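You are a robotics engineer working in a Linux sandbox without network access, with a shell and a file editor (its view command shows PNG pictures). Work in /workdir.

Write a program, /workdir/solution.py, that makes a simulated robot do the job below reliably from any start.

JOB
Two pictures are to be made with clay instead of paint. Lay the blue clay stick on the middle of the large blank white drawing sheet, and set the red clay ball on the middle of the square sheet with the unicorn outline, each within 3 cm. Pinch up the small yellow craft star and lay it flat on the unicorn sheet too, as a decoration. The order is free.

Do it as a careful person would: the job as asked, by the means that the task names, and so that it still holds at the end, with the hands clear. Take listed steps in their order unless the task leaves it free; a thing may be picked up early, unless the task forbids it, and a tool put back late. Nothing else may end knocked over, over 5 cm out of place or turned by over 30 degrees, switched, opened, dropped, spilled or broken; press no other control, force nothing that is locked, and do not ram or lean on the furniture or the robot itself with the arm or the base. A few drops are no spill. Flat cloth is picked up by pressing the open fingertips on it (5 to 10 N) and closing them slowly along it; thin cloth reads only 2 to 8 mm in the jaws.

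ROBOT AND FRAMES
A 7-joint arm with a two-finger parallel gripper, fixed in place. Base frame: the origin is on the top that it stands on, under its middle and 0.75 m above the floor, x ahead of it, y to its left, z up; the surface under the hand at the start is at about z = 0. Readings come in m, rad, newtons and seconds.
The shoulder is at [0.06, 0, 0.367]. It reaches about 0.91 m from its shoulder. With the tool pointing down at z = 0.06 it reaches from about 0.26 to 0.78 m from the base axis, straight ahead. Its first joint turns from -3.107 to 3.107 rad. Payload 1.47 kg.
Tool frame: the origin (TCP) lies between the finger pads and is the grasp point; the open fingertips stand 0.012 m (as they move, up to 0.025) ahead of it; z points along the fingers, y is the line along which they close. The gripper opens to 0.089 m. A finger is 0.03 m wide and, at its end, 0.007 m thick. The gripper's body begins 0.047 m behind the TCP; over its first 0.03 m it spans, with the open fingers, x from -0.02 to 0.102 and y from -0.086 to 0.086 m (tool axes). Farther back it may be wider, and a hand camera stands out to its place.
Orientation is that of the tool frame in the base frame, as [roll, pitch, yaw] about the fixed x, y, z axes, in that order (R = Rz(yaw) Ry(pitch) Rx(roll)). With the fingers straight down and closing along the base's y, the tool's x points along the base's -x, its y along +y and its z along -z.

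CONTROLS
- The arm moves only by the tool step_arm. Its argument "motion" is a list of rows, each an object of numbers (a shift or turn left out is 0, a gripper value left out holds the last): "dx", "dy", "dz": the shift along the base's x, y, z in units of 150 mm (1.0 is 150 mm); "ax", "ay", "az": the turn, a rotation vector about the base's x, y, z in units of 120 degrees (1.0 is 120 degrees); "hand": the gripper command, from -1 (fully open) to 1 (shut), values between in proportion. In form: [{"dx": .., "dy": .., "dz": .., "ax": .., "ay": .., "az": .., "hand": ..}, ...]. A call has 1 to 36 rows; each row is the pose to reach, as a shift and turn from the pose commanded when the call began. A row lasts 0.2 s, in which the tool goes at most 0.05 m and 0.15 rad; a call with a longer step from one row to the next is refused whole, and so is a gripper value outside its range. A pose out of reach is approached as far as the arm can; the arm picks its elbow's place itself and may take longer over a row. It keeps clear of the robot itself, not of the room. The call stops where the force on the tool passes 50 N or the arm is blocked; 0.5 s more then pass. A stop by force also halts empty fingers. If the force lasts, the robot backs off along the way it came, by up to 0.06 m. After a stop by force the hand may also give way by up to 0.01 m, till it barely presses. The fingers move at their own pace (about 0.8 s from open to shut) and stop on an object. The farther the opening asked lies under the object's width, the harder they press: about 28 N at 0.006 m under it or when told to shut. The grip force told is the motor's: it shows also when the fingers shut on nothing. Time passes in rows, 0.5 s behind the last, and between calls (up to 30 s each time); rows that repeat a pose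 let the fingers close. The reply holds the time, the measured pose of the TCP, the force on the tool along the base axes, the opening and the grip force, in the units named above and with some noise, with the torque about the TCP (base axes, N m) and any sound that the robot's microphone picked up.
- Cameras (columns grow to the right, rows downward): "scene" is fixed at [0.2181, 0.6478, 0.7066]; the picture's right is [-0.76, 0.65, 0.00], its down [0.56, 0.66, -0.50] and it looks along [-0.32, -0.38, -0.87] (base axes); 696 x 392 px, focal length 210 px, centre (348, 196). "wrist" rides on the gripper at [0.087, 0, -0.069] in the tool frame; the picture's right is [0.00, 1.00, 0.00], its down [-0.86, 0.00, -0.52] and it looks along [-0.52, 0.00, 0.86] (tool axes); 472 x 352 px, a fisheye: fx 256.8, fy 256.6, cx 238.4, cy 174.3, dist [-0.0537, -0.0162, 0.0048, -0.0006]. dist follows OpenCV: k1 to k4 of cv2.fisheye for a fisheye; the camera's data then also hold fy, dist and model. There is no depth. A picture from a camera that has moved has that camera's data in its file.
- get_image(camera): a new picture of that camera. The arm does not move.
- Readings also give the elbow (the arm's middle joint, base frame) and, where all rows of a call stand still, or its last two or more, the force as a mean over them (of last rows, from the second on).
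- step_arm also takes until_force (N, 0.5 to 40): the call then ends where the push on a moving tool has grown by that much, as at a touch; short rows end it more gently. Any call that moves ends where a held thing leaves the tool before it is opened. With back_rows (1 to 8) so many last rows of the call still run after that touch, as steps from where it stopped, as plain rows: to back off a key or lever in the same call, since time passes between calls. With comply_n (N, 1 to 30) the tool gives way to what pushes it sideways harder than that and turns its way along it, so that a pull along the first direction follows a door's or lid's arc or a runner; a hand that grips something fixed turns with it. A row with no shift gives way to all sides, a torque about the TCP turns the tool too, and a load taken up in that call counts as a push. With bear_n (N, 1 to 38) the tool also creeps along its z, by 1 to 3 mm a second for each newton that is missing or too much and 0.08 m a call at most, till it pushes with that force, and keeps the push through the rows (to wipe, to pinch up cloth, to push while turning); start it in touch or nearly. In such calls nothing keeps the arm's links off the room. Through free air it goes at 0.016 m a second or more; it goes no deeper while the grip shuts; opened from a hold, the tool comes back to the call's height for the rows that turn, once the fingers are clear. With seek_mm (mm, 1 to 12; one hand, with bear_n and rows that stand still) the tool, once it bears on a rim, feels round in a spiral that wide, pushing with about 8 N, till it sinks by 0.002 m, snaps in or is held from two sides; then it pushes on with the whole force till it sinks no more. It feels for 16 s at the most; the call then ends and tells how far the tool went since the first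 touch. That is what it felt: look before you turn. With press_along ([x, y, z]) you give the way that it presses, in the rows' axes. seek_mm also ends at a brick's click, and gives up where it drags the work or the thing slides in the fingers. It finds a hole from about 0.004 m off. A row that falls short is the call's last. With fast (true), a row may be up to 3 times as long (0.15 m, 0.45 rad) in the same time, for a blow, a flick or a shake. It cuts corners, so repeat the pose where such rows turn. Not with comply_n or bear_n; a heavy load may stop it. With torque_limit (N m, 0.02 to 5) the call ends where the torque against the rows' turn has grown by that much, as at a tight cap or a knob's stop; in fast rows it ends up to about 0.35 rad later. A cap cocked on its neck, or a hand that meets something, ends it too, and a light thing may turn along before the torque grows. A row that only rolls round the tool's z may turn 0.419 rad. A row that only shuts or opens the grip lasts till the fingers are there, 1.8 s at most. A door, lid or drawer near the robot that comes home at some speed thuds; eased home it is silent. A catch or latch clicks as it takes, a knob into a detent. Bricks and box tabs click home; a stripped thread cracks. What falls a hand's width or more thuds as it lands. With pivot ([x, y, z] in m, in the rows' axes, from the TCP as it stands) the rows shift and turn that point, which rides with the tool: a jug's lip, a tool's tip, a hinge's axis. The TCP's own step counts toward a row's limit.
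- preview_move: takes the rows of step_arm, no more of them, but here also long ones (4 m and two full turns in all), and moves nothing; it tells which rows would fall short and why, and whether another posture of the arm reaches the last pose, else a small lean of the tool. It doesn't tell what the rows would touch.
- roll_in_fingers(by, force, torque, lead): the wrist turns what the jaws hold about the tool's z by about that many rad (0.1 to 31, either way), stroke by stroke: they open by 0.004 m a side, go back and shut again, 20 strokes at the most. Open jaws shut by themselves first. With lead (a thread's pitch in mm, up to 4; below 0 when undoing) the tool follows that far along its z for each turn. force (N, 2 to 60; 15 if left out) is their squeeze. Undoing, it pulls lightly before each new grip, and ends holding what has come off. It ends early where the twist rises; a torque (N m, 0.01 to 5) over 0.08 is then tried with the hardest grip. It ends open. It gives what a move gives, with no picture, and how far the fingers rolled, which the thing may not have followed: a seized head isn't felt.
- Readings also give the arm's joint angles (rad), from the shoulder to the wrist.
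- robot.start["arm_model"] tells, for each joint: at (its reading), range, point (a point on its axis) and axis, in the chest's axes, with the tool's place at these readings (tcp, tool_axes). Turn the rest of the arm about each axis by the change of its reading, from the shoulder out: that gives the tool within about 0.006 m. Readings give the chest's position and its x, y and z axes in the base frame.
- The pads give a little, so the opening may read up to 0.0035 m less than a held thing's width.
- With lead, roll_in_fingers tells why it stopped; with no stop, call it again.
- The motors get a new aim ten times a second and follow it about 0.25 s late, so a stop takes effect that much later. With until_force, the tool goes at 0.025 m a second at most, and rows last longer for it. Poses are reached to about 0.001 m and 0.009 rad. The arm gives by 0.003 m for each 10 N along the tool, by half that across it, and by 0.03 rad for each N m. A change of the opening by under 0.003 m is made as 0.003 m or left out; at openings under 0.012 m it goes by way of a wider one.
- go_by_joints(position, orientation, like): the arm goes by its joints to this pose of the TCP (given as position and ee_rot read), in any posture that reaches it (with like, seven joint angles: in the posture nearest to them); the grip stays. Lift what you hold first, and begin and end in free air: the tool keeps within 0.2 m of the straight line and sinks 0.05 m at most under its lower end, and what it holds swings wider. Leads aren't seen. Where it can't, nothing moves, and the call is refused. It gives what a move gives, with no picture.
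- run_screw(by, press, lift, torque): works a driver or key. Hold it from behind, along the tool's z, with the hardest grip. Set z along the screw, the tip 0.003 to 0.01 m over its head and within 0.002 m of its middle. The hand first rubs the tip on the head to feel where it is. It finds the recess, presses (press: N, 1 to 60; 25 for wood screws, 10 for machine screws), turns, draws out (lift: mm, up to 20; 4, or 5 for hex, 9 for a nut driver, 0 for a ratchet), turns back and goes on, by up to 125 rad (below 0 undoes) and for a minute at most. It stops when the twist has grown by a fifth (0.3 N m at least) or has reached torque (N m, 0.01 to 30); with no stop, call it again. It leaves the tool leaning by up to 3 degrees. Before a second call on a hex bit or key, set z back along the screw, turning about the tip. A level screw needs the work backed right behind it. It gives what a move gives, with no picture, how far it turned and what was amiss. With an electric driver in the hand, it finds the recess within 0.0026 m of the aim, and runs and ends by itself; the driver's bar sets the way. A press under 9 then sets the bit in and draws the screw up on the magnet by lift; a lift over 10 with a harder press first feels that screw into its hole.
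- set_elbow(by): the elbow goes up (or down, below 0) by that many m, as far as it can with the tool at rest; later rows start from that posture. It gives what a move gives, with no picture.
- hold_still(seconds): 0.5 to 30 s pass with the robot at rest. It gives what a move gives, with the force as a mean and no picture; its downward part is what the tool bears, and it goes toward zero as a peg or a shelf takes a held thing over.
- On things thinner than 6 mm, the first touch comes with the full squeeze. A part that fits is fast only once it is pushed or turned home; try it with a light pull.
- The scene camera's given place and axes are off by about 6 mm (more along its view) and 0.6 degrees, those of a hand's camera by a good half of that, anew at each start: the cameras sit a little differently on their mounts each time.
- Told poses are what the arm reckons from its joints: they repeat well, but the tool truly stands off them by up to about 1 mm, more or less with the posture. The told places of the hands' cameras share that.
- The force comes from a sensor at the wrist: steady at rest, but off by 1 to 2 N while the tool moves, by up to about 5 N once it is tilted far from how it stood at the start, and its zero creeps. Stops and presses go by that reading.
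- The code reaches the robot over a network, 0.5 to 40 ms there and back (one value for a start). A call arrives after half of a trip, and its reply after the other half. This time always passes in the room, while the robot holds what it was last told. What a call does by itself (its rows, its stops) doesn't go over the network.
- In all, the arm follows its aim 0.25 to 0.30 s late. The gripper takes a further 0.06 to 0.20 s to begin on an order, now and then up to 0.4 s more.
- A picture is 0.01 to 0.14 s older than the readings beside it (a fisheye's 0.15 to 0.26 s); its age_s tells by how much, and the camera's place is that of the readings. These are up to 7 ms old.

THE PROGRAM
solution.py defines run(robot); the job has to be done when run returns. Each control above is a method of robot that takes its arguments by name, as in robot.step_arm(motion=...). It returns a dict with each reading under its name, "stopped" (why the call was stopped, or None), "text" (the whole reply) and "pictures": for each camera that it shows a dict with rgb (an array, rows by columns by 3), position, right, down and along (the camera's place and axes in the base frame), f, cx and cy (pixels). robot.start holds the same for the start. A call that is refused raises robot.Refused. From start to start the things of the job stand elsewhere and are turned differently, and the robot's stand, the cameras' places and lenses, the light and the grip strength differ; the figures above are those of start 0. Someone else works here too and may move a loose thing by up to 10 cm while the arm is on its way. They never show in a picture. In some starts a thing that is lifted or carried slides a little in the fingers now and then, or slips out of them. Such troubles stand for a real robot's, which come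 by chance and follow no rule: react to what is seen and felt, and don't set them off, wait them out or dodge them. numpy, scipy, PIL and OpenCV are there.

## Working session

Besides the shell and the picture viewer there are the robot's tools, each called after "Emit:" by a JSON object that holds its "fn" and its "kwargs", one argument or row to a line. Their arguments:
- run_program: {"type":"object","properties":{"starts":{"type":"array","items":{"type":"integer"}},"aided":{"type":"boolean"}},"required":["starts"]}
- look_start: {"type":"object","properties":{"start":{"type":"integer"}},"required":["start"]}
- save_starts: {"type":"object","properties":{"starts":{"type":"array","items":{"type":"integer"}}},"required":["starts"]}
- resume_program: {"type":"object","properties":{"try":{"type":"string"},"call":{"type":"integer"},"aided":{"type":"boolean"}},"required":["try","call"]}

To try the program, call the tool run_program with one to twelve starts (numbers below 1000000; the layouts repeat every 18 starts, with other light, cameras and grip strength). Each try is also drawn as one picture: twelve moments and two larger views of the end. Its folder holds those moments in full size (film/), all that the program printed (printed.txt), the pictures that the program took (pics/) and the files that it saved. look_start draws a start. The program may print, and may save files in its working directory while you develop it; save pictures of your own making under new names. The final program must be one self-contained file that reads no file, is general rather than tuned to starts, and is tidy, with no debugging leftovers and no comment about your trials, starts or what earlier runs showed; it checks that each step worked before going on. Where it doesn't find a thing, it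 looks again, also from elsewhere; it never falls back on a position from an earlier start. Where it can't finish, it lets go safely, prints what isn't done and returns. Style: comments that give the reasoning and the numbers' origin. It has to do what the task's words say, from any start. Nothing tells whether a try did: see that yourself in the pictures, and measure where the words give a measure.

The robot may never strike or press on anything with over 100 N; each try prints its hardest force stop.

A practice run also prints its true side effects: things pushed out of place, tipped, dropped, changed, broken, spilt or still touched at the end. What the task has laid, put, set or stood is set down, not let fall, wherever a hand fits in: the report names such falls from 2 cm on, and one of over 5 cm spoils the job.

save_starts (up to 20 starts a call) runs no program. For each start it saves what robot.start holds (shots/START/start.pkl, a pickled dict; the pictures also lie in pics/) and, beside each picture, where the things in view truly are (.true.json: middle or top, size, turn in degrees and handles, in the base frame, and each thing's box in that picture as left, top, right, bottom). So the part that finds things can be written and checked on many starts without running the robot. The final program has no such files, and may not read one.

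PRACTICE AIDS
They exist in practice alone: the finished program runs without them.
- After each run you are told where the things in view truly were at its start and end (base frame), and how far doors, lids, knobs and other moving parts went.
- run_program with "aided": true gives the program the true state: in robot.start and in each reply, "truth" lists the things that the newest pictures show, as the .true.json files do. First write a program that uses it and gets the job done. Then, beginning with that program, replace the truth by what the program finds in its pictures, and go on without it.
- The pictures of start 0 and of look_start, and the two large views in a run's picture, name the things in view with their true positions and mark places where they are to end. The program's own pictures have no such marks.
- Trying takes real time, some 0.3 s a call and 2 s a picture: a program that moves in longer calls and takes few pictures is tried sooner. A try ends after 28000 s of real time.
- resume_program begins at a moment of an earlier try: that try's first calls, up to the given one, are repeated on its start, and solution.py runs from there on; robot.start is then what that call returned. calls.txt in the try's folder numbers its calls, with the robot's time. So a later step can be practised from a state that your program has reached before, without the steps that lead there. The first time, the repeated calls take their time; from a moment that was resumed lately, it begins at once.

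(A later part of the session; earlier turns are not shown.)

View /workdir/viz/slips_final.png

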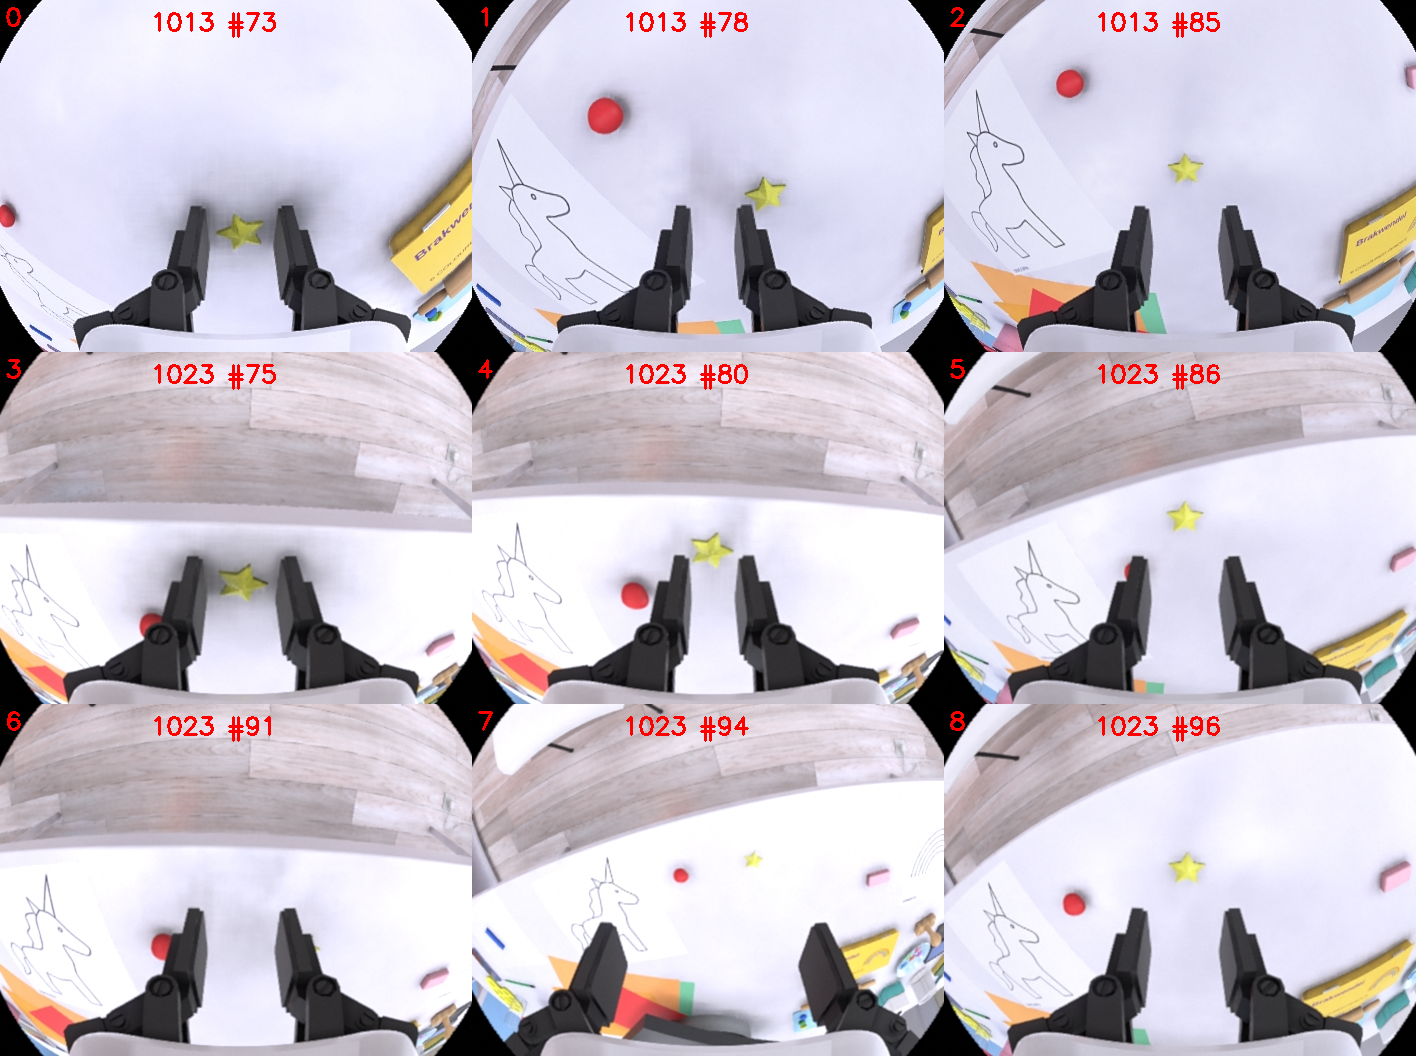

